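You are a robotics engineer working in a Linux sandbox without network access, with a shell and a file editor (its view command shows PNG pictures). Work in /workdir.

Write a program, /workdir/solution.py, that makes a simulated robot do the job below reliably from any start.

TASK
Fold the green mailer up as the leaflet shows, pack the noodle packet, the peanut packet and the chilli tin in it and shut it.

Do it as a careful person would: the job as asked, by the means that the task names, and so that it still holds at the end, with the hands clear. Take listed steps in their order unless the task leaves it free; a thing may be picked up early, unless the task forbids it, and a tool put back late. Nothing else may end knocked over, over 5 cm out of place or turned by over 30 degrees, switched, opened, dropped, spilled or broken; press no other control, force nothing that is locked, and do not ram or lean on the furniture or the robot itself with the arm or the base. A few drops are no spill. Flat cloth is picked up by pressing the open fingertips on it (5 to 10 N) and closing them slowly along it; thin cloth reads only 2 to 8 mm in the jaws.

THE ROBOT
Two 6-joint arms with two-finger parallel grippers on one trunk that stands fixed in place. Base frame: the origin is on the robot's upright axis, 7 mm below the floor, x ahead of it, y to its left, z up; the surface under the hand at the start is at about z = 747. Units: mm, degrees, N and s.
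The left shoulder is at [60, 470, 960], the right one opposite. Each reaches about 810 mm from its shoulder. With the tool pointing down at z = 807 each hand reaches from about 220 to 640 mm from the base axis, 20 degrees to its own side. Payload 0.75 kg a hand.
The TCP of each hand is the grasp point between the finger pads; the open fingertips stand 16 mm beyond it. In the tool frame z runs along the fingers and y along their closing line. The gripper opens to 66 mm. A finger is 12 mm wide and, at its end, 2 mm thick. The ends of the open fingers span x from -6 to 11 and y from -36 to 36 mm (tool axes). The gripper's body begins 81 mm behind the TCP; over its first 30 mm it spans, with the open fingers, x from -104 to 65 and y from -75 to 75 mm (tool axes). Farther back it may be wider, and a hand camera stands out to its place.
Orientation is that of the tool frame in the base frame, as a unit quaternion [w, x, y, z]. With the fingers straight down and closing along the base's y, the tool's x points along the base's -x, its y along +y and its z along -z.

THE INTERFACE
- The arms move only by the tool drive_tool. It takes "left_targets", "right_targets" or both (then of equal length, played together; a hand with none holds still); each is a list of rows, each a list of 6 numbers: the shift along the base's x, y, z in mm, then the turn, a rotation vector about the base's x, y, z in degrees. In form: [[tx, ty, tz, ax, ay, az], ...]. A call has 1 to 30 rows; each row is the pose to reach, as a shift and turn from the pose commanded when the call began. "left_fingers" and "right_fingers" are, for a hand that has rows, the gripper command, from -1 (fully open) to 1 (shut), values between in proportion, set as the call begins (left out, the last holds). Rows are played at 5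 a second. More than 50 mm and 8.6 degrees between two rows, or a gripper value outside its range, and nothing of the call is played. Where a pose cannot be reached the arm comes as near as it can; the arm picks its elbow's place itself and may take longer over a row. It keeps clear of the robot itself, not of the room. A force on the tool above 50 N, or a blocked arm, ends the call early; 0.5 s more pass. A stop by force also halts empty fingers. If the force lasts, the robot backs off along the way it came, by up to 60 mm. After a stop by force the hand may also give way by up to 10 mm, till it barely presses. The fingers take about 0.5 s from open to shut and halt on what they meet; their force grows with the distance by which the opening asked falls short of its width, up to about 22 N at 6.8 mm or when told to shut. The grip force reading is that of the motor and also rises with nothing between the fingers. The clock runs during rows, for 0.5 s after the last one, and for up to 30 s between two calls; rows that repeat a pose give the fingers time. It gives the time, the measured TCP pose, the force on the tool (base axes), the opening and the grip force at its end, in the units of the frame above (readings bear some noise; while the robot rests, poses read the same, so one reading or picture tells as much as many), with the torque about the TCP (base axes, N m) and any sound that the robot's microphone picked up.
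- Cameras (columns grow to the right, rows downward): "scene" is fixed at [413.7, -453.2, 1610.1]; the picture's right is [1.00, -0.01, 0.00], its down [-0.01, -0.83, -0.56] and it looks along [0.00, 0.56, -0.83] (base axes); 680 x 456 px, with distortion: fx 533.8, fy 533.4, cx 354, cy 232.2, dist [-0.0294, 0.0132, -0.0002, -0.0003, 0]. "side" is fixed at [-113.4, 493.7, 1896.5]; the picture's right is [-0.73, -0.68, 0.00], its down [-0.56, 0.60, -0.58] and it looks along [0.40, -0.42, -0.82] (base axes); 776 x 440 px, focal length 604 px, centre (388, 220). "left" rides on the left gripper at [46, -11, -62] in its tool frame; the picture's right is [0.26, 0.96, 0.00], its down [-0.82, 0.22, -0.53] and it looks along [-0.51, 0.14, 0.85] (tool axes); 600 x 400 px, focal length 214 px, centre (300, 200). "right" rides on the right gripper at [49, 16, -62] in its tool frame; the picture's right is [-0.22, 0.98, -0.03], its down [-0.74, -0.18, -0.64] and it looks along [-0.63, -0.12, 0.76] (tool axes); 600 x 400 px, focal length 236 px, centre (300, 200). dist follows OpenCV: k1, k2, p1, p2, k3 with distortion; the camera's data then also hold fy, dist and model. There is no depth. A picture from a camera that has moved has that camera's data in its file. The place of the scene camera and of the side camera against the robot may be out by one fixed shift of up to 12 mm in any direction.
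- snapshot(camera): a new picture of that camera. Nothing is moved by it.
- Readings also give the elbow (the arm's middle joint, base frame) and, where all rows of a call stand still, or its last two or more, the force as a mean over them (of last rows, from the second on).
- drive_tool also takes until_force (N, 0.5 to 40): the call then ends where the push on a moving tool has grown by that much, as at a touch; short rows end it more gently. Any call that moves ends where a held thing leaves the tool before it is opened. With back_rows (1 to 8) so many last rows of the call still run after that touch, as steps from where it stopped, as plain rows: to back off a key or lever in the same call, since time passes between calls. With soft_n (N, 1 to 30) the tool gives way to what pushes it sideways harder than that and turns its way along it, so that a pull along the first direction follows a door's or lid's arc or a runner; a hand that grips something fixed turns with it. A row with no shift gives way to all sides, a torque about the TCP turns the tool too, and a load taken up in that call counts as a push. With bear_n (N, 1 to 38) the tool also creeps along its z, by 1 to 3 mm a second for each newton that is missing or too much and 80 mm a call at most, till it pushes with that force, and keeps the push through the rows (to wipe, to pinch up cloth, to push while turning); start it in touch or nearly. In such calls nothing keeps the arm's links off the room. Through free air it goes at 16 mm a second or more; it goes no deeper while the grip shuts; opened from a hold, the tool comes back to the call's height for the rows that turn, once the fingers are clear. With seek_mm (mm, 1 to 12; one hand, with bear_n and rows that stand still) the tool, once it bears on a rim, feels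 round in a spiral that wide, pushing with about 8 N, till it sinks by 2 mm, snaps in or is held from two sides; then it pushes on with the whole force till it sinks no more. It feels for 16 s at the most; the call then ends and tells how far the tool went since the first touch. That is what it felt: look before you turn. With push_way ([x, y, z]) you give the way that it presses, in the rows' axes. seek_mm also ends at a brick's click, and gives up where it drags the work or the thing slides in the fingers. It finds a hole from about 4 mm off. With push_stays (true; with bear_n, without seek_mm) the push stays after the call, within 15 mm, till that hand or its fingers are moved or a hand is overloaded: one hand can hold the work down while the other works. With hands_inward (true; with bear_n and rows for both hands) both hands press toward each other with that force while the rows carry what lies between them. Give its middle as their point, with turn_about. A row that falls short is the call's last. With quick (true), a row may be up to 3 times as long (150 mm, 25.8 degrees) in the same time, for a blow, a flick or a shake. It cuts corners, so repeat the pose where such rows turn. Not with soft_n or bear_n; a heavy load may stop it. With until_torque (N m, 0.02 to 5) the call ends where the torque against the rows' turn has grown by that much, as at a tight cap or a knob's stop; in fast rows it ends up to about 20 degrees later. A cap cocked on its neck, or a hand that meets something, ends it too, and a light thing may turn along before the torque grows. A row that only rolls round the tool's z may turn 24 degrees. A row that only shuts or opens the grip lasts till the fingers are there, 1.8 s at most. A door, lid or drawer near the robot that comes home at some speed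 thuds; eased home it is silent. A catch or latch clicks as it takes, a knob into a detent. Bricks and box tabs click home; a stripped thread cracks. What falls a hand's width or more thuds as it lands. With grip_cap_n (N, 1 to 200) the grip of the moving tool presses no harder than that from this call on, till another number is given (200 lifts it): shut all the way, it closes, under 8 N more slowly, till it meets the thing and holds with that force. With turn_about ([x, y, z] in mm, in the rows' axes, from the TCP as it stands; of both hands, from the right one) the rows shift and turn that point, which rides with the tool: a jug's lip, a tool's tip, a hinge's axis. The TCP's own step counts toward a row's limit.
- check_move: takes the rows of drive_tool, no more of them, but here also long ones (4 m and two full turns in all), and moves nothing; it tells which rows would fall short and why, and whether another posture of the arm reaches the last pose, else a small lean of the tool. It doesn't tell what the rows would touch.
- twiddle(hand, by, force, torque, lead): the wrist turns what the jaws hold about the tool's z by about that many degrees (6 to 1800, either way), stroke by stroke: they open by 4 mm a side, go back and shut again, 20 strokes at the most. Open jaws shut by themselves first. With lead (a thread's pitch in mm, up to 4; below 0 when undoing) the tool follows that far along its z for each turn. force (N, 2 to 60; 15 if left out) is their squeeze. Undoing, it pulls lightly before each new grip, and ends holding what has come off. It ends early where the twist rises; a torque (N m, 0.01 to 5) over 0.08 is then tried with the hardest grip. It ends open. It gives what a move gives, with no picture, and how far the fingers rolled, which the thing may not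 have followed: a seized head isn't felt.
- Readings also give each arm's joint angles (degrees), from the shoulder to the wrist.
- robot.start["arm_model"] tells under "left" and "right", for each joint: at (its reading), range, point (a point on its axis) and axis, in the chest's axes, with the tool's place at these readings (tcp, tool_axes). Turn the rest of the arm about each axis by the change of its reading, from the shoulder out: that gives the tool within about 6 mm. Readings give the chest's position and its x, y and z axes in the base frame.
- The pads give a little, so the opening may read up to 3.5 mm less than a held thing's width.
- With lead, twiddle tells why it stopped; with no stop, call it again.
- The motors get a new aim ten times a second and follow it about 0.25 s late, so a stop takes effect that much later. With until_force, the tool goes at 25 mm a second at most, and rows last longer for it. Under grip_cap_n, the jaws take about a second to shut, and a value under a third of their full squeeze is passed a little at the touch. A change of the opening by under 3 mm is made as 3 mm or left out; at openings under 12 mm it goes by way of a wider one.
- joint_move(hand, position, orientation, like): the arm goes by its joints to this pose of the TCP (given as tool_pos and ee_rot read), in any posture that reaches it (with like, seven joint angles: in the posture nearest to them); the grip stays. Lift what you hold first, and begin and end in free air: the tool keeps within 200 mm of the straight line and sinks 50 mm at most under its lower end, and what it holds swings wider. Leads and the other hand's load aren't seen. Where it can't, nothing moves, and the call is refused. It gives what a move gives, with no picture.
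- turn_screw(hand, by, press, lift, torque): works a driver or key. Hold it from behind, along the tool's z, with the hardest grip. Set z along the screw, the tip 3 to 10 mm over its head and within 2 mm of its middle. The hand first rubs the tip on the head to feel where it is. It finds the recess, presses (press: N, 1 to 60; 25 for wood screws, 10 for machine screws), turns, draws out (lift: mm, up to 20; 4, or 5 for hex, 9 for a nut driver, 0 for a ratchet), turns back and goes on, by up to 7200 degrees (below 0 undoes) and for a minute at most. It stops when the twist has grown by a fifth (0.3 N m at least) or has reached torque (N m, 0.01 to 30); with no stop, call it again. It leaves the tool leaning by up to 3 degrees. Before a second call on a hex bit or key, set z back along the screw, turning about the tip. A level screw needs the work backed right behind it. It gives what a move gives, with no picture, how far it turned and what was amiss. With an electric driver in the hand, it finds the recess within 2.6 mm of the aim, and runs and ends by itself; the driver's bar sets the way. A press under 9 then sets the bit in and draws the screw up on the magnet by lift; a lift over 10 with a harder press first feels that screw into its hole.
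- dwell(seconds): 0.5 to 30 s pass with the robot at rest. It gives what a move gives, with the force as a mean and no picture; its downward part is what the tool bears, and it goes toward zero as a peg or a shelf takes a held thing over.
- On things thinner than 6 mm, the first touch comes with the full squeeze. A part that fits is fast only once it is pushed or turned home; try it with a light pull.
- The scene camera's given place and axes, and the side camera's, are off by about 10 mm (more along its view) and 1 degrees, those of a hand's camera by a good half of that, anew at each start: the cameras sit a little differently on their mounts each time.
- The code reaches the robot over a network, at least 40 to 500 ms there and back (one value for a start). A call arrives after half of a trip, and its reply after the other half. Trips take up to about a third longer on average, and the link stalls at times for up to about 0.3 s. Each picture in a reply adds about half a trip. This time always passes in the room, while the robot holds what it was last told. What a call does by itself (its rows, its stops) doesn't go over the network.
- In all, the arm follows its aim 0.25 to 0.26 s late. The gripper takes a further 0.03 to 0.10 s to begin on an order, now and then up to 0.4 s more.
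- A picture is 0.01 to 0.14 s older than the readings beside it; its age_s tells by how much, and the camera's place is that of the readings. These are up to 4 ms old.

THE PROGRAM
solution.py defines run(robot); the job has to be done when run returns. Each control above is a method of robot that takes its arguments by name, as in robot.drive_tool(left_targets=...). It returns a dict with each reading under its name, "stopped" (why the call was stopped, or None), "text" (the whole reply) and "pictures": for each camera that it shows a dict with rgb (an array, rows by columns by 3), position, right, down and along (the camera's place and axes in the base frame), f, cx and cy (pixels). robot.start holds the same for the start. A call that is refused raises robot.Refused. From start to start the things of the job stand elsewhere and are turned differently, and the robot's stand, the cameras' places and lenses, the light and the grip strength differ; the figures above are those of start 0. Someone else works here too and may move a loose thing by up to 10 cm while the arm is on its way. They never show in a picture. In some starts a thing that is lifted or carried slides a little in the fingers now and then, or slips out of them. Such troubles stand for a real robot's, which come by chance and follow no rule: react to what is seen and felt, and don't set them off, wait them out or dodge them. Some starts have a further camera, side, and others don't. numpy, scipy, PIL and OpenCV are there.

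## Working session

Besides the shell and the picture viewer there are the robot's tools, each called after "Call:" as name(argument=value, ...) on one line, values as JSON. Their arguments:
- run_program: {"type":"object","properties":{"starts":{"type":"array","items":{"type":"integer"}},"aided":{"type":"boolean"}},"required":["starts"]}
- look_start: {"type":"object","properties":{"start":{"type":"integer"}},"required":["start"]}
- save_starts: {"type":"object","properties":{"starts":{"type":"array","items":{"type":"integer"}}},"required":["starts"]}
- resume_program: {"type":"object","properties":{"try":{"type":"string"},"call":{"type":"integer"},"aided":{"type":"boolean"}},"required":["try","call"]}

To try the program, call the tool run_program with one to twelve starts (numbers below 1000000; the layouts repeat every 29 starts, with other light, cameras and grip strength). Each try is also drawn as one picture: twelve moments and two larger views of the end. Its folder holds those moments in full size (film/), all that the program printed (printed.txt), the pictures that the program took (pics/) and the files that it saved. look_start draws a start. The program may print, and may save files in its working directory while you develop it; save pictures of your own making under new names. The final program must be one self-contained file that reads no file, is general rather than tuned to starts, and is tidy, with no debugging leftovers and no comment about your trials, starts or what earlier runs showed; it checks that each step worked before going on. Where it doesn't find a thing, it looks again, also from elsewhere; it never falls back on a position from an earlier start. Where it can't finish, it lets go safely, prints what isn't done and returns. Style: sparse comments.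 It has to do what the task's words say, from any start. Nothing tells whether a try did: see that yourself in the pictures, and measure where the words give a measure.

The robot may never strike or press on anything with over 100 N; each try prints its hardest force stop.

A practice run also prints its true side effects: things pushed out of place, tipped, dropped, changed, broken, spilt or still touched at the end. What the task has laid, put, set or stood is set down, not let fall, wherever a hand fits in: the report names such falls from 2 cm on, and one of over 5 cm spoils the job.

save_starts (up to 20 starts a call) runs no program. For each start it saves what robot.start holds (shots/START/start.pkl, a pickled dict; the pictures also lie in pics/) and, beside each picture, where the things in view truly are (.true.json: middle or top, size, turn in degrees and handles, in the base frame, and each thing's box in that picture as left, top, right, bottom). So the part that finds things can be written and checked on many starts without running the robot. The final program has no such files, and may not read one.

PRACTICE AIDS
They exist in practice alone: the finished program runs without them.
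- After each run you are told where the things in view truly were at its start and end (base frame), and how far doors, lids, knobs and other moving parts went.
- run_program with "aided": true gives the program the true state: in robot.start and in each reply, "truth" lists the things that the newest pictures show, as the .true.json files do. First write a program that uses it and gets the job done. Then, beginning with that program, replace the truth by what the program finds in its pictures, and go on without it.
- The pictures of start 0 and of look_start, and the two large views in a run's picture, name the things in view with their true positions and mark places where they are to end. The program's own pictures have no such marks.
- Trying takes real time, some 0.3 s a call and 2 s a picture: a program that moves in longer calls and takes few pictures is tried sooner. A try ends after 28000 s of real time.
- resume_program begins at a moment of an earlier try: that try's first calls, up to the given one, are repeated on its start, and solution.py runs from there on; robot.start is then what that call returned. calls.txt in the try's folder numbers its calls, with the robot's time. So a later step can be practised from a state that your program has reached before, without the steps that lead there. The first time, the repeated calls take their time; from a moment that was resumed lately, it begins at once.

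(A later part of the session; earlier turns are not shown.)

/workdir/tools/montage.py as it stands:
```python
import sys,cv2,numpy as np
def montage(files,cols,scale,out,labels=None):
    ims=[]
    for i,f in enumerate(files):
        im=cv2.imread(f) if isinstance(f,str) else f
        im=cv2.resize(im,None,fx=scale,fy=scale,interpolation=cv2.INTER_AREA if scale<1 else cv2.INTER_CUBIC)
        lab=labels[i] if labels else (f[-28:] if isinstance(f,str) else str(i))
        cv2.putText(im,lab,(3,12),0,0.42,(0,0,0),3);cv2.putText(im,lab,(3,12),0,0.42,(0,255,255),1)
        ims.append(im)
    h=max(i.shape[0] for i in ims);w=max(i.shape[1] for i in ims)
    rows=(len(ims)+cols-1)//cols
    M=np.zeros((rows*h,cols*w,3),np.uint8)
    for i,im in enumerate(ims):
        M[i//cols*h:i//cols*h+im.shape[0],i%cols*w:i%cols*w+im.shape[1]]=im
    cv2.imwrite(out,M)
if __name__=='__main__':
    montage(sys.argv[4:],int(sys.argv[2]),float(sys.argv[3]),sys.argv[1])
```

View /workdir/view/a.png

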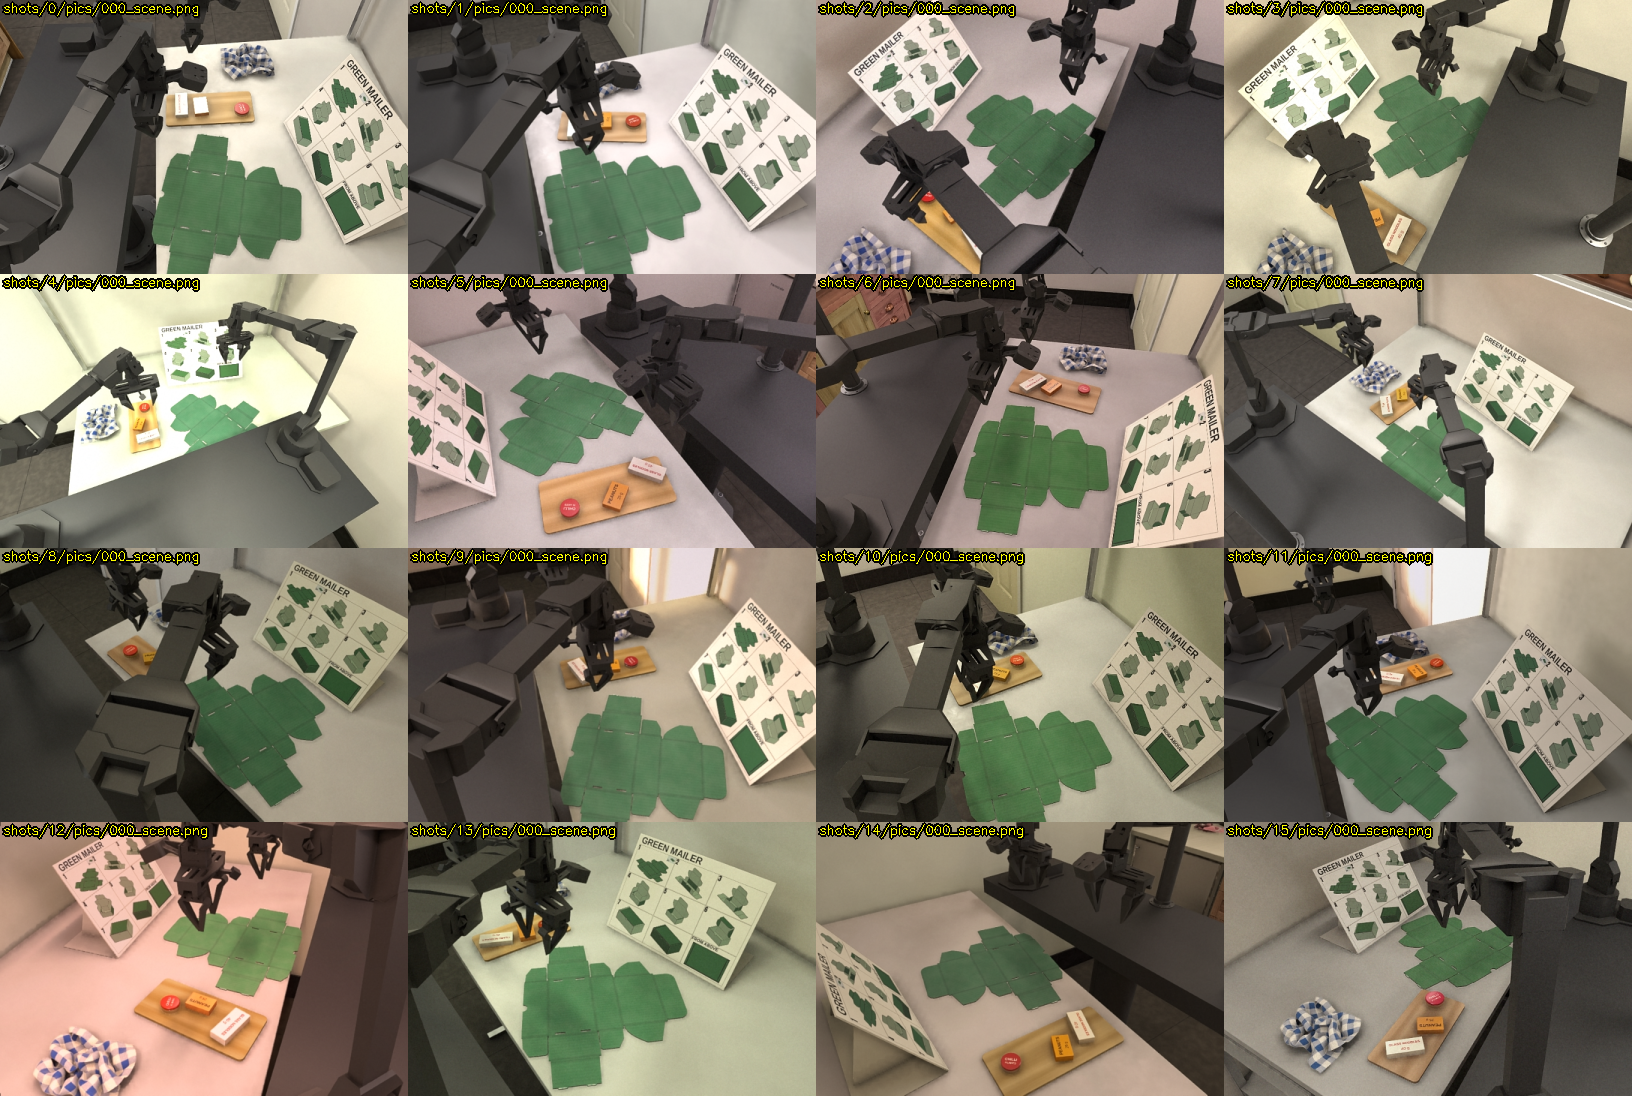

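View /workdir/view/b.png

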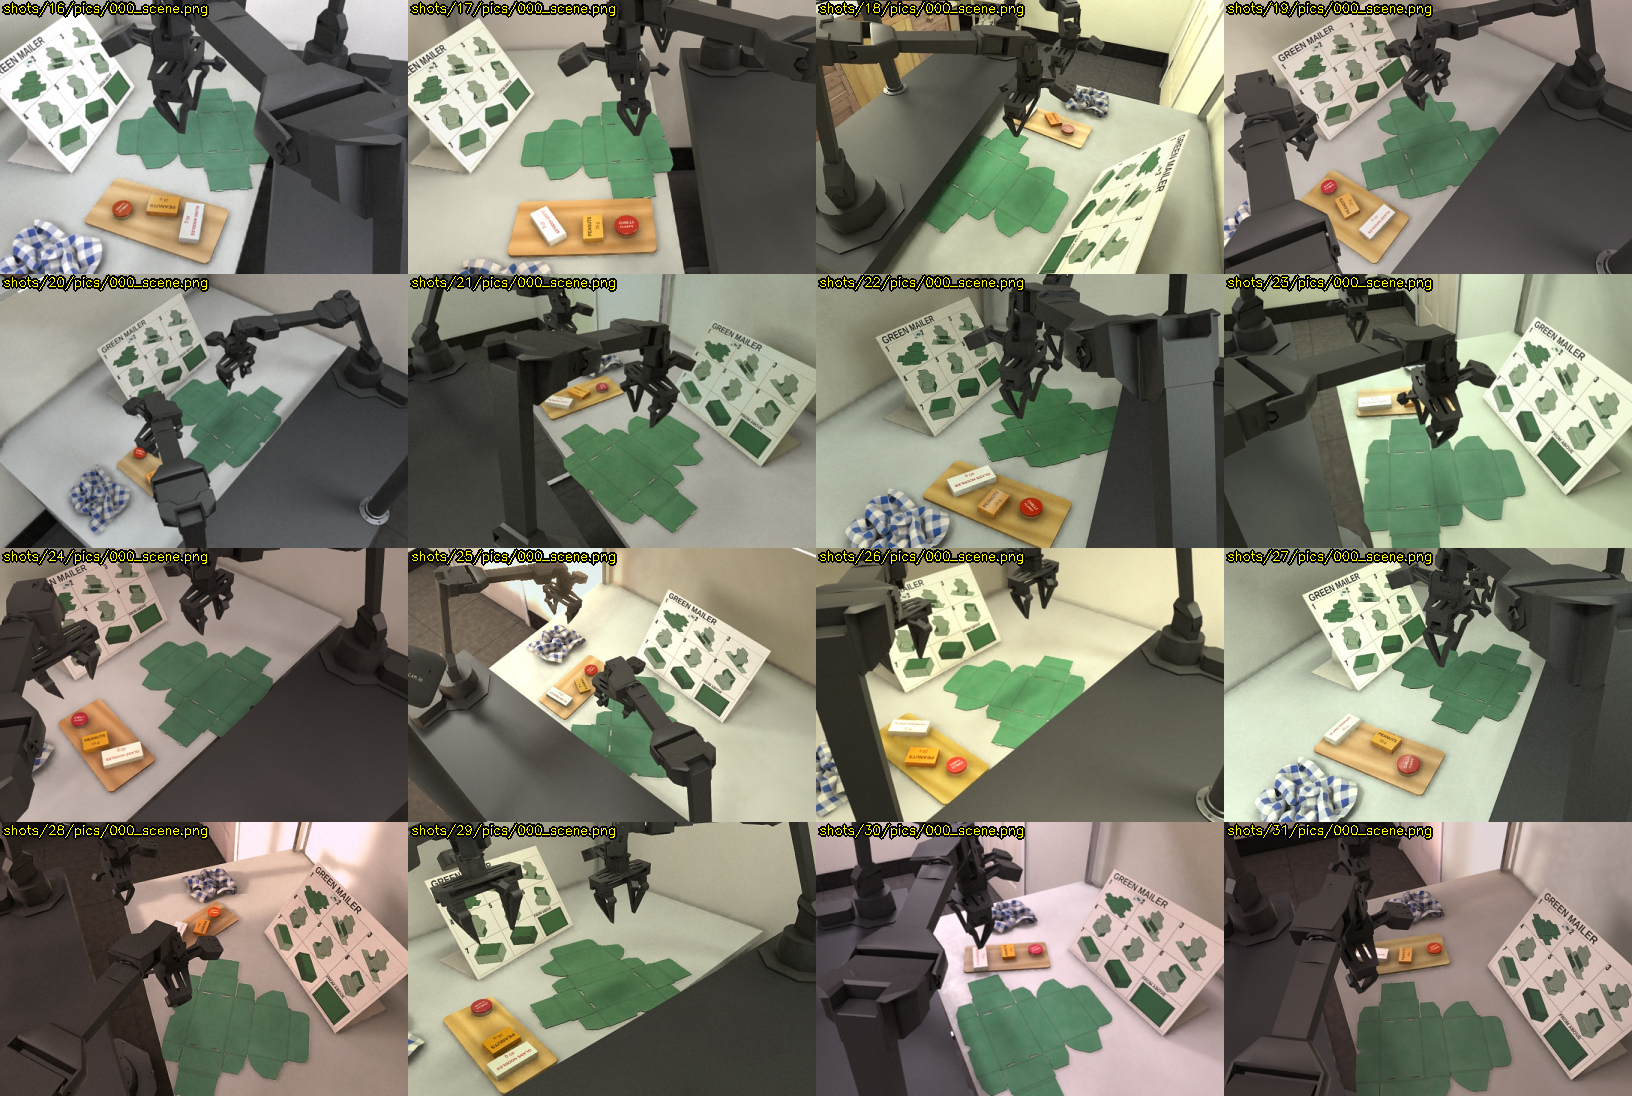

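```bash
cd /workdir; python3 tools/montage.py view/c.png 4 0.55 $(for i in $(seq 0 15); do echo shots/$i/pics/000_side.png; done); python3 - <<'E'
import json,glob,pickle
for s in range(29):
    T={}
    for f in glob.glob(f'shots/{s}/pics/*.true.json'):
        for t in json.load(open(f))['things']: T[t['name']]=t
    g=lambda n:(T[n].get('centre'),T[n]['size'],T[n]['yaw']) if n in T else None
    print(s,g('noodle packet'),'|',g('peanut packet'),g('chilli tin'))
for s in range(40):
    d=pickle.load(open(f'shots/{s}/start.pkl','rb'))
    print(s,[(c,p['rgb'].shape[:2],round(p['f']),p['position'].round().tolist()) for c,p in d['pictures'].items()], d['left_tool_pos'],d['right_tool_pos'])
E
```

```text
0 ([299.0, 245.0, 764.0], [97.0, 43.0, 18.0], 94.0) | ([365.0, 238.0, 764.0], [71.0, 48.0, 16.0], 97.0) ([504.0, 223.0, 764.0], [51.0, 51.0, 17.0], 102.0)
1 ([339.0, 163.0, 764.0], [103.0, 45.0, 17.0], 76.0) | ([436.0, 159.0, 763.0], [65.0, 43.0, 16.0], 75.0) ([524.0, 128.0, 764.0], [51.0, 51.0, 17.0], -170.0)
2 ([377.0, 270.0, 748.0], [102.0, 45.0, 19.0], 150.0) | ([474.0, 223.0, 747.0], [61.0, 41.0, 16.0], 65.0) ([572.0, 212.0, 747.0], [50.0, 50.0, 17.0], -169.0)
3 ([272.0, 205.0, 765.0], [101.0, 44.0, 18.0], -88.0) | ([359.0, 205.0, 764.0], [71.0, 47.0, 16.0], 47.0) ([469.0, 165.0, 764.0], [45.0, 45.0, 16.0], 54.0)
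4 ([352.0, 52.0, 760.0], [96.0, 42.0, 18.0], 90.0) | ([431.0, 76.0, 760.0], [63.0, 42.0, 18.0], -28.0) ([519.0, 34.0, 760.0], [50.0, 50.0, 17.0], 165.0)
5 ([352.0, 73.0, 764.0], [92.0, 40.0, 18.0], -56.0) | ([461.0, 92.0, 763.0], [66.0, 44.0, 16.0], -143.0) ([570.0, 63.0, 764.0], [46.0, 46.0, 17.0], -34.0)
6 ([378.0, 204.0, 757.0], [101.0, 44.0, 18.0], -129.0) | ([449.0, 191.0, 757.0], [69.0, 46.0, 18.0], -124.0) ([568.0, 196.0, 757.0], [44.0, 44.0, 18.0], 165.0)
7 ([424.0, 191.0, 755.0], [103.0, 45.0, 19.0], -132.0) | ([513.0, 179.0, 755.0], [67.0, 45.0, 17.0], 45.0) ([569.0, 147.0, 754.0], [47.0, 47.0, 17.0], 9.0)
8 ([402.0, 5.0, 764.0], [90.0, 40.0, 19.0], -175.0) | ([404.0, 108.0, 763.0], [63.0, 42.0, 18.0], -27.0) ([361.0, 186.0, 763.0], [51.0, 51.0, 18.0], -172.0)
9 ([324.0, 170.0, 757.0], [103.0, 45.0, 19.0], 108.0) | ([416.0, 168.0, 756.0], [71.0, 47.0, 17.0], -6.0) ([494.0, 169.0, 756.0], [46.0, 46.0, 17.0], 104.0)
10 ([369.0, 195.0, 753.0], [93.0, 41.0, 17.0], 108.0) | ([457.0, 209.0, 753.0], [68.0, 45.0, 17.0], -47.0) ([541.0, 237.0, 753.0], [49.0, 49.0, 16.0], 171.0)
11 ([475.0, 185.0, 763.0], [101.0, 44.0, 19.0], 144.0) | ([579.0, 177.0, 763.0], [67.0, 45.0, 18.0], -82.0) ([665.0, 195.0, 761.0], [50.0, 50.0, 16.0], -152.0)
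12 ([297.0, 224.0, 764.0], [94.0, 41.0, 19.0], 72.0) | ([385.0, 182.0, 763.0], [63.0, 42.0, 17.0], -5.0) ([452.0, 210.0, 763.0], [46.0, 46.0, 17.0], -78.0)
13 ([393.0, 122.0, 761.0], [97.0, 43.0, 18.0], 150.0) | ([482.0, 99.0, 761.0], [70.0, 47.0, 18.0], 68.0) ([546.0, 89.0, 760.0], [48.0, 48.0, 16.0], 112.0)
14 ([402.0, 180.0, 750.0], [92.0, 40.0, 17.0], 64.0) | ([482.0, 199.0, 750.0], [62.0, 41.0, 17.0], -122.0) ([599.0, 160.0, 750.0], [45.0, 45.0, 16.0], 137.0)
15 ([351.0, 302.0, 756.0], [89.0, 39.0, 18.0], -140.0) | ([333.0, 211.0, 755.0], [66.0, 44.0, 16.0], 32.0) ([368.0, 122.0, 755.0], [52.0, 52.0, 17.0], -117.0)
16 ([334.0, 107.0, 757.0], [93.0, 41.0, 17.0], 95.0) | ([406.0, 78.0, 757.0], [68.0, 45.0, 17.0], 6.0) ([491.0, 107.0, 757.0], [45.0, 45.0, 17.0], 69.0)
17 ([505.0, 176.0, 755.0], [92.0, 40.0, 17.0], 129.0) | ([407.0, 179.0, 755.0], [63.0, 42.0, 17.0], -81.0) ([337.0, 170.0, 755.0], [52.0, 52.0, 17.0], -173.0)
18 ([289.0, 149.0, 753.0], [95.0, 42.0, 18.0], 81.0) | ([394.0, 153.0, 752.0], [69.0, 46.0, 16.0], -53.0) ([460.0, 112.0, 753.0], [48.0, 48.0, 18.0], 160.0)
19 ([313.0, 195.0, 748.0], [94.0, 41.0, 17.0], 88.0) | ([409.0, 209.0, 749.0], [65.0, 43.0, 18.0], -20.0) ([493.0, 198.0, 748.0], [45.0, 45.0, 16.0], 78.0)
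20 ([319.0, 278.0, 752.0], [94.0, 41.0, 17.0], -108.0) | ([400.0, 303.0, 752.0], [68.0, 46.0, 17.0], -17.0) ([519.0, 262.0, 752.0], [46.0, 46.0, 16.0], -156.0)
21 ([386.0, 111.0, 748.0], [92.0, 40.0, 19.0], 131.0) | ([475.0, 126.0, 746.0], [71.0, 48.0, 16.0], -68.0) ([561.0, 100.0, 747.0], [48.0, 48.0, 18.0], 75.0)
22 ([458.0, 101.0, 747.0], [104.0, 45.0, 17.0], 49.0) | ([384.0, 147.0, 747.0], [63.0, 42.0, 18.0], -102.0) ([305.0, 135.0, 747.0], [48.0, 48.0, 18.0], 147.0)
23 ([372.0, 103.0, 752.0], [103.0, 45.0, 19.0], 166.0) | ([482.0, 85.0, 751.0], [68.0, 46.0, 17.0], 81.0) ([584.0, 59.0, 750.0], [46.0, 46.0, 16.0], -57.0)
24 ([354.0, 182.0, 759.0], [100.0, 44.0, 17.0], 61.0) | ([436.0, 206.0, 759.0], [64.0, 43.0, 18.0], -118.0) ([527.0, 196.0, 759.0], [46.0, 46.0, 17.0], -129.0)
25 ([286.0, 214.0, 757.0], [93.0, 41.0, 18.0], 95.0) | ([379.0, 185.0, 757.0], [62.0, 42.0, 16.0], -117.0) ([454.0, 208.0, 756.0], [51.0, 51.0, 16.0], -178.0)
26 ([479.0, 207.0, 758.0], [97.0, 43.0, 18.0], -141.0) | ([373.0, 244.0, 757.0], [71.0, 47.0, 16.0], 38.0) ([291.0, 209.0, 757.0], [47.0, 47.0, 17.0], 81.0)
27 ([583.0, 172.0, 750.0], [90.0, 39.0, 19.0], -95.0) | ([465.0, 162.0, 750.0], [63.0, 42.0, 18.0], 174.0) ([383.0, 202.0, 749.0], [51.0, 51.0, 17.0], -74.0)
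28 ([480.0, 137.0, 762.0], [103.0, 45.0, 18.0], -133.0) | ([571.0, 129.0, 761.0], [66.0, 44.0, 17.0], -131.0) ([640.0, 174.0, 762.0], [50.0, 50.0, 18.0], 149.0)
0 [('scene', (456, 680), 534, [414.0, -453.0, 1610.0]), ('right', (400, 600), 236, [235.0, -35.0, 1139.0]), ('left', (400, 600), 214, [311.0, 206.0, 1124.0]), ('side', (440, 776), 604, [-113.0, 494.0, 1896.0])] [356.6, 218.1, 1062.7] [283.4, -51.6, 1077.3]
1 [('scene', (456, 680), 552, [268.0, -576.0, 1537.0]), ('right', (400, 600), 213, [264.0, -140.0, 1132.0]), ('left', (400, 600), 240, [286.0, 103.0, 1111.0]), ('side', (440, 776), 604, [757.0, 575.0, 1357.0])] [333.8, 116.4, 1050.2] [316.7, -156.7, 1065.8]
2 [('scene', (456, 680), 550, [150.0, 511.0, 1575.0]), ('right', (400, 600), 216, [236.0, -62.0, 1110.0]), ('left', (400, 600), 249, [378.0, 299.0, 1058.0]), ('side', (440, 776), 604, [240.0, -496.0, 1576.0])] [427.2, 310.9, 992.4] [279.2, -74.0, 1046.6]
3 [('scene', (456, 680), 524, [102.0, 412.0, 1612.0]), ('right', (400, 600), 218, [269.0, -136.0, 1071.0]), ('left', (400, 600), 262, [307.0, 199.0, 1075.0]), ('side', (440, 776), 604, [-96.0, 819.0, 2210.0])] [356.5, 217.9, 1014.8] [320.6, -146.9, 1003.3]
4 [('scene', (456, 680), 319, [-123.0, -36.0, 1478.0]), ('right', (400, 600), 220, [393.0, -361.0, 1058.0]), ('left', (400, 600), 240, [302.0, 4.0, 1034.0]), ('side', (440, 776), 550, [748.0, 422.0, 1317.0])] [351.4, 19.6, 970.8] [436.9, -377.0, 993.9]
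5 [('scene', (456, 680), 521, [680.0, 419.0, 1444.0]), ('right', (400, 600), 244, [421.0, -292.0, 1047.0]), ('left', (400, 600), 256, [290.0, 74.0, 1045.0]), ('side', (440, 776), 604, [185.0, 516.0, 1872.0])] [340.9, 90.7, 983.8] [468.5, -303.6, 982.5]
6 [('scene', (456, 680), 475, [501.0, -632.0, 1458.0]), ('right', (400, 600), 232, [280.0, -116.0, 1070.0]), ('left', (400, 600), 239, [324.0, 168.0, 1042.0]), ('side', (440, 776), 604, [272.0, 847.0, 1690.0])] [373.5, 187.4, 978.8] [327.6, -131.4, 1003.7]
7 [('scene', (456, 680), 566, [-191.0, -518.0, 1848.0]), ('right', (400, 600), 242, [287.0, -97.0, 1106.0]), ('left', (400, 600), 259, [305.0, 206.0, 1119.0]), ('side', (440, 776), 456, [547.0, -614.0, 1499.0])] [354.6, 222.3, 1058.2] [334.1, -112.6, 1040.5]
8 [('scene', (456, 680), 535, [47.0, -597.0, 1536.0]), ('right', (400, 600), 245, [295.0, -230.0, 1106.0]), ('left', (400, 600), 238, [299.0, 68.0, 1042.0]), ('side', (440, 776), 408, [749.0, -648.0, 1535.0])] [342.6, 83.6, 980.2] [343.1, -238.6, 1042.7]
9 [('scene', (456, 680), 577, [231.0, -653.0, 1515.0]), ('right', (400, 600), 256, [275.0, -140.0, 1098.0]), ('left', (400, 600), 214, [225.0, 69.0, 1134.0]), ('side', (440, 776), 564, [529.0, 518.0, 1513.0])] [275.4, 91.1, 1073.9] [321.0, -147.1, 1033.3]
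10 [('scene', (456, 680), 576, [170.0, -570.0, 1530.0]), ('right', (400, 600), 258, [224.0, -71.0, 1120.0]), ('left', (400, 600), 255, [272.0, 139.0, 1084.0]), ('side', (440, 776), 604, [723.0, 735.0, 1782.0])] [319.7, 152.8, 1023.9] [275.1, -89.5, 1055.2]
11 [('scene', (456, 680), 541, [243.0, -675.0, 1488.0]), ('right', (400, 600), 260, [277.0, -119.0, 1070.0]), ('left', (400, 600), 262, [261.0, 155.0, 1139.0]), ('side', (440, 776), 473, [710.0, 334.0, 1604.0])] [308.6, 174.3, 1073.4] [324.7, -138.6, 1004.6]
12 [('scene', (456, 680), 583, [150.0, 720.0, 1340.0]), ('right', (400, 600), 230, [282.0, -99.0, 1061.0]), ('left', (400, 600), 218, [321.0, 185.0, 1081.0]), ('side', (440, 776), 604, [-44.0, 1345.0, 1707.0])] [365.3, 203.3, 1017.7] [334.5, -111.9, 994.3]
13 [('scene', (456, 680), 595, [100.0, -720.0, 1437.0]), ('right', (400, 600), 231, [312.0, -200.0, 1057.0]), ('left', (400, 600), 217, [291.0, 58.0, 1045.0]), ('side', (440, 776), 578, [527.0, 432.0, 1560.0])] [345.1, 72.0, 980.8] [355.8, -218.4, 994.5]
14 [('scene', (456, 680), 537, [862.0, 516.0, 1346.0]), ('right', (400, 600), 231, [278.0, -109.0, 1084.0]), ('left', (400, 600), 254, [268.0, 134.0, 1092.0]), ('side', (440, 776), 604, [-46.0, 853.0, 1532.0])] [319.2, 153.1, 1028.4] [329.4, -125.7, 1017.0]
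15 [('scene', (456, 680), 556, [48.0, 704.0, 1375.0]), ('right', (400, 600), 245, [272.0, -129.0, 1110.0]), ('left', (400, 600), 222, [278.0, 124.0, 1101.0]), ('side', (440, 776), 604, [-437.0, 1658.0, 2021.0])] [325.1, 140.1, 1039.8] [323.9, -140.3, 1043.7]
16 [('scene', (456, 680), 595, [224.0, 554.0, 1373.0]), ('right', (400, 600), 262, [304.0, -262.0, 1115.0]), ('left', (400, 600), 233, [290.0, 88.0, 1105.0]), ('side', (440, 776), 604, [256.0, -726.0, 1433.0])] [337.0, 106.1, 1044.6] [353.4, -271.4, 1048.4]
17 [('scene', (456, 680), 606, [312.0, 668.0, 1360.0]), ('right', (400, 600), 243, [222.0, -82.0, 1132.0]), ('left', (400, 600), 245, [277.0, 118.0, 1077.0]), ('side', (440, 776), 604, [763.0, 1298.0, 1712.0])] [326.0, 138.0, 1010.9] [272.8, -94.9, 1065.2]
18 [('scene', (456, 680), 446, [526.0, -676.0, 1424.0]), ('right', (400, 600), 224, [330.0, -167.0, 1048.0]), ('left', (400, 600), 215, [350.0, 116.0, 1025.0]), ('side', (440, 776), 559, [125.0, -324.0, 1676.0])] [396.2, 129.8, 962.8] [373.5, -185.3, 986.0]
19 [('scene', (456, 680), 557, [-17.0, 439.0, 1549.0]), ('right', (400, 600), 253, [297.0, -54.0, 1037.0]), ('left', (400, 600), 259, [365.0, 276.0, 1098.0]), ('side', (440, 776), 462, [542.0, -628.0, 1453.0])] [410.8, 291.7, 1034.2] [343.8, -71.0, 973.7]
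20 [('scene', (456, 680), 613, [-107.0, 613.0, 1845.0]), ('right', (400, 600), 212, [305.0, -30.0, 1061.0]), ('left', (400, 600), 224, [311.0, 251.0, 1035.0]), ('side', (440, 776), 456, [507.0, -428.0, 1567.0])] [362.0, 270.8, 969.1] [347.9, -45.8, 997.3]
21 [('scene', (456, 680), 520, [60.0, -716.0, 1397.0]), ('right', (400, 600), 241, [370.0, -295.0, 1027.0]), ('left', (400, 600), 240, [354.0, 81.0, 1020.0]), ('side', (440, 776), 584, [822.0, 474.0, 1397.0])] [406.1, 90.0, 956.8] [421.2, -307.9, 959.2]
22 [('scene', (456, 680), 595, [150.0, 626.0, 1313.0]), ('right', (400, 600), 228, [273.0, -124.0, 1055.0]), ('left', (400, 600), 245, [291.0, 72.0, 1037.0]), ('side', (440, 776), 604, [-3.0, 1268.0, 1668.0])] [342.5, 82.9, 972.0] [324.7, -138.6, 992.2]
23 [('scene', (456, 680), 563, [207.0, -703.0, 1438.0]), ('right', (400, 600), 229, [348.0, -268.0, 1046.0]), ('left', (400, 600), 237, [289.0, 74.0, 1083.0]), ('side', (440, 776), 604, [372.0, 796.0, 1652.0])] [342.6, 84.5, 1020.5] [397.4, -287.0, 980.2]
24 [('scene', (456, 680), 551, [-76.0, 380.0, 1488.0]), ('right', (400, 600), 245, [286.0, -98.0, 1084.0]), ('left', (400, 600), 237, [346.0, 212.0, 1088.0]), ('side', (440, 776), 503, [203.0, -591.0, 1488.0])] [398.3, 221.8, 1023.0] [333.3, -115.1, 1019.9]
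25 [('scene', (456, 680), 613, [-217.0, -398.0, 1861.0]), ('right', (400, 600), 225, [235.0, -31.0, 1009.0]), ('left', (400, 600), 254, [411.0, 318.0, 1030.0]), ('side', (440, 776), 522, [15.0, 426.0, 1580.0])] [453.8, 336.8, 965.8] [282.7, -51.7, 944.7]
26 [('scene', (456, 680), 595, [-154.0, 512.0, 1350.0]), ('right', (400, 600), 244, [283.0, -102.0, 1091.0]), ('left', (400, 600), 225, [346.0, 218.0, 1078.0]), ('side', (440, 776), 505, [603.0, -647.0, 1355.0])] [386.4, 235.9, 1018.2] [332.8, -115.6, 1026.9]
27 [('scene', (456, 680), 571, [137.0, 619.0, 1340.0]), ('right', (400, 600), 252, [320.0, -187.0, 1042.0]), ('left', (400, 600), 244, [281.0, 130.0, 1091.0]), ('side', (440, 776), 576, [-163.0, -515.0, 1342.0])] [322.5, 145.7, 1030.8] [363.3, -205.1, 975.8]
28 [('scene', (456, 680), 540, [292.0, -589.0, 1611.0]), ('right', (400, 600), 218, [314.0, -193.0, 1051.0]), ('left', (400, 600), 255, [284.0, 99.0, 1097.0]), ('side', (440, 776), 604, [772.0, 588.0, 1888.0])] [335.7, 109.7, 1033.0] [359.5, -211.8, 987.4]
29 [('scene', (456, 680), 606, [-223.0, 440.0, 1324.0]), ('right', (400, 600), 242, [293.0, -78.0, 1055.0]), ('left', (400, 600), 261, [312.0, 207.0, 1098.0]), ('side', (440, 776), 591, [273.0, -570.0, 1499.0])] [357.2, 216.4, 1036.8] [340.2, -88.3, 989.2]
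30 [('scene', (456, 680), 537, [157.0, -618.0, 1466.0]), ('right', (400, 600), 237, [228.0, -85.0, 1132.0]), ('left', (400, 600), 230, [274.0, 110.0, 1065.0]), ('side', (440, 776), 601, [582.0, 574.0, 1466.0])] [328.6, 130.6, 1000.7] [271.5, -98.9, 1068.4]
31 [('scene', (456, 680), 580, [230.0, -515.0, 1558.0]), ('right', (400, 600), 254, [237.0, -62.0, 1124.0]), ('left', (400, 600), 260, [310.0, 198.0, 1118.0]), ('side', (440, 776), 604, [648.0, 786.0, 1821.0])] [359.1, 214.0, 1056.2] [279.9, -71.0, 1062.3]
32 [('scene', (456, 680), 565, [-172.0, 486.0, 1366.0]), ('right', (400, 600), 256, [216.0, -93.0, 1127.0]), ('left', (400, 600), 223, [284.0, 113.0, 1095.0]), ('side', (440, 776), 594, [649.0, 627.0, 1342.0])] [329.6, 127.8, 1035.3] [269.2, -104.4, 1061.7]
33 [('scene', (456, 680), 600, [809.0, 675.0, 1586.0]), ('right', (400, 600), 210, [385.0, -333.0, 1097.0]), ('left', (400, 600), 233, [307.0, 32.0, 1056.0]), ('side', (440, 776), 498, [138.0, -33.0, 1722.0])] [349.0, 49.1, 995.0] [436.0, -344.5, 1028.9]
34 [('scene', (456, 680), 577, [-64.0, 768.0, 2123.0]), ('right', (400, 600), 236, [319.0, -270.0, 1064.0]), ('left', (400, 600), 226, [297.0, 50.0, 1067.0]), ('side', (440, 776), 427, [619.0, -613.0, 1549.0])] [346.3, 65.4, 1002.6] [372.1, -289.6, 996.9]
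35 [('scene', (456, 680), 519, [201.0, -629.0, 1429.0]), ('right', (400, 600), 238, [291.0, -97.0, 1040.0]), ('left', (400, 600), 220, [328.0, 164.0, 1050.0]), ('side', (440, 776), 577, [365.0, 620.0, 1428.0])] [378.8, 176.3, 988.7] [333.6, -112.9, 977.7]
36 [('scene', (456, 680), 549, [206.0, 610.0, 1404.0]), ('right', (400, 600), 259, [229.0, -57.0, 1119.0]), ('left', (400, 600), 216, [276.0, 139.0, 1109.0]), ('side', (440, 776), 604, [60.0, 1198.0, 1846.0])] [322.1, 147.3, 1048.3] [279.5, -69.7, 1053.2]
37 [('scene', (456, 680), 505, [152.0, 534.0, 1468.0]), ('right', (400, 600), 264, [295.0, -222.0, 1062.0]), ('left', (400, 600), 212, [231.0, 48.0, 1144.0]), ('side', (440, 776), 573, [190.0, -744.0, 1469.0])] [282.5, 62.8, 1079.6] [341.3, -240.6, 995.4]
38 [('scene', (456, 680), 551, [258.0, -627.0, 1545.0]), ('right', (400, 600), 256, [269.0, -129.0, 1063.0]), ('left', (400, 600), 219, [337.0, 154.0, 1051.0]), ('side', (440, 776), 604, [583.0, 856.0, 1655.0])] [384.7, 162.2, 984.4] [321.1, -147.0, 997.8]
39 [('scene', (456, 680), 575, [277.0, -531.0, 1591.0]), ('right', (400, 600), 250, [236.0, -45.0, 1126.0]), ('left', (400, 600), 229, [262.0, 155.0, 1119.0]), ('side', (440, 776), 537, [321.0, 469.0, 1600.0])] [311.7, 169.2, 1055.2] [283.2, -53.9, 1064.7]
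```

```bash
cd /workdir; python3 - <<'E'
import cv2,numpy as np
im=cv2.imread('shots/13/pics/000_scene.png')
c=im[10:280,320:630]
c=cv2.resize(c,None,fx=4,fy=4,interpolation=cv2.INTER_CUBIC)
cv2.imwrite('view/a.png',c)
E
```

```text
(no output)
```

View /workdir/view/a.png

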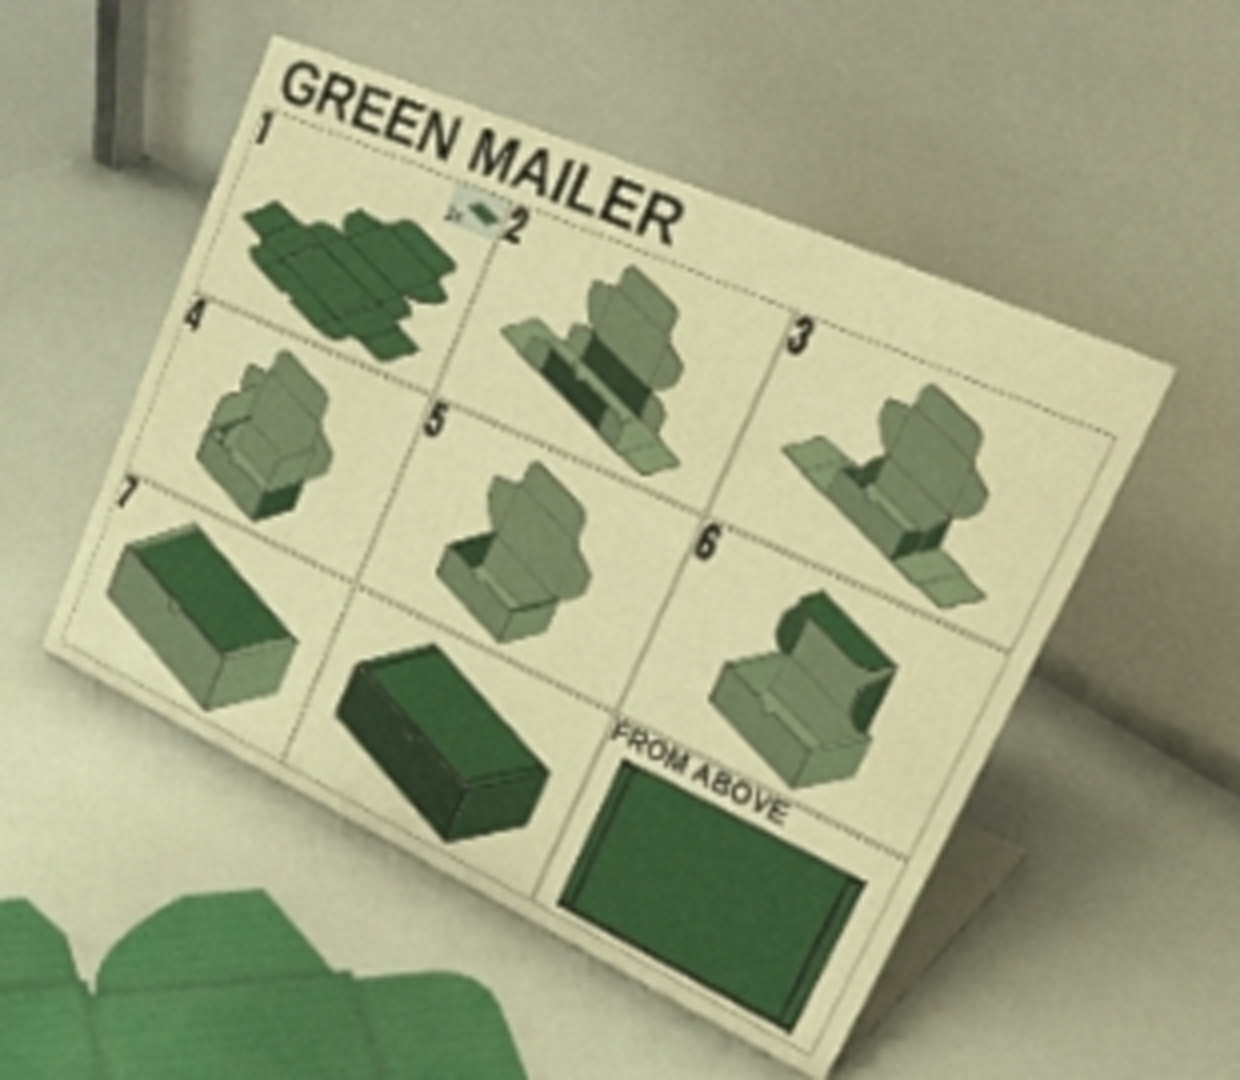

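```bash
cd /workdir; cat > solution.py <<'E'
import numpy as np, pickle, os, sys, time
from scipy.spatial.transform import Rotation as Rot
def q(R):
    x,y,z,w=Rot.from_matrix(R).as_quat(); return [float(w),float(x),float(y),float(z)]
DOWN=np.diag([-1.,1,-1])
def run(robot):
    print(os.getcwd(), os.listdir('.'), sys.version, os.path.exists('/workdir/tools'))
    print([a for a in dir(robot) if not a.startswith('__')])
    log=[]
    r=robot.drive_tool(left_targets=[[0,30*i,0,0,0,0] for i in range(1,6)])
    print(r['text']); print(r.keys(), r['pictures'].keys())
    R=Rot.from_euler('y',35,degrees=True).as_matrix()@DOWN
    for p in ([400,-110,1000],[340,-20,880],[310,-180,880],[480,-40,880],[460,-200,880]):
        try:
            r=robot.joint_move(hand='right',position=p,orientation=q(R))
            print(r['text']); print(r.keys())
        except robot.Refused as e:
            print('refused',e); continue
        r=robot.snapshot(camera='right'); log.append(r)
    print(r['text']); print(r.keys()); print(r.get('truth'))
    r=robot.check_move(right_targets=[[100,0,0,0,0,0],[300,0,0,0,0,0]])
    print(r)
    r=robot.joint_move(hand='right',position=[400,-400,1050],orientation=q(DOWN))
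    log.append(robot.snapshot(camera='scene'));log.append(robot.snapshot(camera='side'))
    pickle.dump(log,open('log.pkl','wb'))
E
```

```text
(no output)
```

Call:
run_program(starts=[0], aided=true)

```text
start 0: the program ran to its end; ended at 10 s after 13 calls; force stops 0; side effects: none; picture: runs/003_start0/film.png
truly, at the start (base frame, mm): green mailer middle [368.0, -96.0, 749.0], turned -99.0 degrees; noodle packet middle [299.0, 245.0, 764.0], turned 94.0 degrees; green mailer inside top [372.0, -96.0, 750.0], turned -99.0 degrees; peanut packet middle [365.0, 238.0, 764.0], turned 97.0 degrees; chilli tin middle [504.0, 223.0, 764.0], turned 102.0 degrees; small goods board middle [394.0, 239.0, 751.0], turned -87.0 degrees; green mailer front wall middle [282.0, -81.0, 749.0], turned to 0.0 degrees (shut 90.0, open 0.0); green mailer left front ear middle [302.0, 32.0, 749.0], turned to -0.0 degrees (shut 90.0, open 0.0); green mailer left inner wall middle [400.0, 96.0, 749.0], turned to 0.0 degrees (shut 90.0, open 0.0); green mailer left outer wall middle [389.0, 28.0, 749.0], turned to -0.0 degrees (shut 90.0, open 0.0); green mailer left wall top middle [394.0, 62.0, 749.0], turned to 0.0 degrees (shut 90.0, open 0.0); green mailer right front ear middle [264.0, -195.0, 749.0], turned to -0.0 degrees (shut 90.0, open 0.0); green mailer right outer wall middle [348.0, -219.0, 749.0], turned to -0.0 degrees (shut 90.0, open 0.0); green mailer back wall middle [455.0, -110.0, 749.0], turned to -0.0 degrees (shut 90.0, open 0.0); green mailer left back ear middle [472.0, 3.0, 749.0], turned to 0.0 degrees (shut 90.0, open 0.0); green mailer right wall top middle [342.0, -253.0, 749.0], turned to 0.0 degrees (shut 90.0,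 open 0.0)
truly, at the end (base frame, mm): green mailer middle [368.0, -96.0, 749.0], turned -99.0 degrees; noodle packet middle [299.0, 245.0, 764.0], turned 94.0 degrees; green mailer inside top [372.0, -96.0, 750.0], turned -99.0 degrees; peanut packet middle [365.0, 238.0, 764.0], turned 97.0 degrees; chilli tin middle [504.0, 223.0, 764.0], turned 102.0 degrees; green mailer right inner wall middle [336.0, -287.0, 749.0], turned to 0.0 degrees (shut 90.0, open 0.0); green mailer right wall top middle [342.0, -253.0, 749.0], turned to 0.0 degrees (shut 90.0, open 0.0); small goods board middle [394.0, 239.0, 751.0], turned -87.0 degrees; green mailer right back ear middle [435.0, -223.0, 749.0], turned to 0.0 degrees (shut 90.0, open 0.0); green mailer right outer wall middle [348.0, -219.0, 749.0], turned to -0.0 degrees (shut 90.0, open 0.0); green mailer right lid wing middle [523.0, -228.0, 749.0], turned to 0.0 degrees (shut 90.0, open 0.0); napkin middle [540.0, 464.0, 763.0], its own corners [[568.0, 508.0, 766.0], [637.0, 389.0, 756.0], [489.0, 403.0, 748.0], [440.0, 543.0, 748.0]], 25% lying open; green mailer right front ear middle [264.0, -195.0, 749.0], turned to -0.0 degrees (shut 90.0, open 0.0); green mailer left inner wall middle [400.0, 96.0, 749.0], turned to 0.0 degrees (shut 90.0, open 0.0); green mailer back wall middle [455.0, -110.0, 749.0], turned to -0.0 degrees (shut 90.0, open 0.0); green mailer lid middle [540.0, -124.0, 749.0], turned to -0.0 degrees (shut 90.0, open 0.0)
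truly, parts that move: green mailer front wall turns from 90 (shut) to 0 (open) degrees: 0 at the start, 0 to 0 on the way, 0 at the end; green mailer left front ear turns from 90 (shut) to 0 (open) degrees: -0 at the start, -0 to -0 on the way, -0 at the end; green mailer left inner wall turns from 90 (shut) to 0 (open) degrees: 0 at the start, 0 to 0 on the way, 0 at the end; green mailer left outer wall turns from 90 (shut) to 0 (open) degrees: -0 at the start, -0 to -0 on the way, -0 at the end; green mailer left wall top turns from 90 (shut) to 0 (open) degrees: 0 at the start, 0 to 0 on the way, 0 at the end; green mailer right front ear turns from 90 (shut) to 0 (open) degrees: -0 at the start, -0 to -0 on the way, -0 at the end; green mailer right outer wall turns from 90 (shut) to 0 (open) degrees: -0 at the start, -0 to -0 on the way, -0 at the end; green mailer back wall turns from 90 (shut) to 0 (open) degrees: -0 at the start, -0 to -0 on the way, -0 at the end
: 'chilli tin', 'centre': [504.0, 223.0, 764.0], 'size': [51.0, 51.0, 17.0], 'yaw': 102.0, 'tilt': 0, 'foot_top_z': [756.0, 773.0]}, {'name': 'green mailer right back ear', 'centre': [435.0, -223.0, 749.0], 'handles': [[428.0, -242.0, 749.0]], 'moves': 'turns', 'axis': [-0.99, 0.16, 0.0], 'pivot': [441.0, -199.0, 749.0], 'now': 0.0, 'shut_open': [90.0, 0.0]}, {'name': 'green mailer right lid wing', 'centre': [523.0, -228.0, 749.0], 'handles': [[531.0, -253.0, 749.0]], 'moves': 'turns', 'axis': [-0.99, 0.16, 0.0], 'pivot': [525.0, -205.0, 749.0], 'now': 0.0, 'shut_open': [90.0, 0.0]}, {'name': 'green mailer back wall', 'centre': [455.0, -110.0, 749.0], 'moves': 'turns', 'axis': [-0.16, -0.99, 0.0], 'pivot': [424.0, -105.0, 749.0], 'now': -0.0, 'shut_open': [90.0, 0.0]}, {'name': 'green mailer right outer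 wall', 'centre': [348.0, -219.0, 749.0], 'moves': 'turns', 'axis': [-0.99, 0.16, 0.0], 'pivot': [353.0, -188.0, 749.0], 'now': -0.0, 'shut_open': [90.0, 0.0]}, {'name': 'green mailer lid', 'centre': [540.0, -124.0, 749.0], 'moves': 'turns', 'axis': [-0.16, -0.99, 0.0], 'pivot': [486.0, -115.0, 749.0], 'now': -0.0, 'shut_open': [90.0, 0.0]}, {'name': 'green mailer right wall top', 'centre': [342.0, -253.0, 749.0], 'moves': 'turns', 'axis': [-0.99, 0.16, 0.0], 'pivot': [342.0, -250.0, 749.0], 'now': 0.0, 'shut_open': [90.0, 0.0]}, {'name': 'green mailer right inner wall', 'centre': [336.0, -287.0, 749.0], 'handles': [[332.0, -310.0, 749.0]], 'moves': 'turns', 'axis': [-0.99, 0.16, 0.0], 'pivot': [341.0, -257.0, 749.0], 'now': 0.0, 'shut_open': [90.0, 0.0]}, {'name': 'green mailer tuck flap', 'centre': [622.0, -138.0, 749.0], 'handles': [[642.0, -141.0, 749.0]], 'moves': 'turns', 'axis': [-0.16, -0.99, 0.0], 'pivot': [594.0, -133.0, 749.0], 'now': -0.0, 'shut_open': [90.0, 0.0]}, {'name': 'green mailer right front ear', 'centre': [264.0, -195.0, 749.0], 'handles': [[264.0, -215.0, 749.0]], 'moves': 'turns', 'axis': [-0.99, 0.16, 0.0], 'pivot': [266.0, -170.0, 749.0], 'now': -0.0, 'shut_open': [90.0, 0.0]}, {'name': 'green mailer left back ear', 'centre': [472.0, 3.0, 749.0], 'handles': [[472.0, 23.0, 749.0]], 'moves': 'turns', 'axis': [0.99, -0.16, 0.0], 'pivot': [470.0, -22.0, 749.0], 'now': 0.0, 'shut_open': [90.0, 0.0]}, {'name': 'green mailer left lid wing', 'centre': [558.0, -21.0, 749.0], 'handles': [[573.0, 0.0, 749.0]], 'moves': 'turns', 'axis': [0.99, -0.16, 0.0], 'pivot': [552.0, -43.0, 749.0], 'now': 0.0, 'shut_open': [90.0, 0.0]}], 'pictures': {}}
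```

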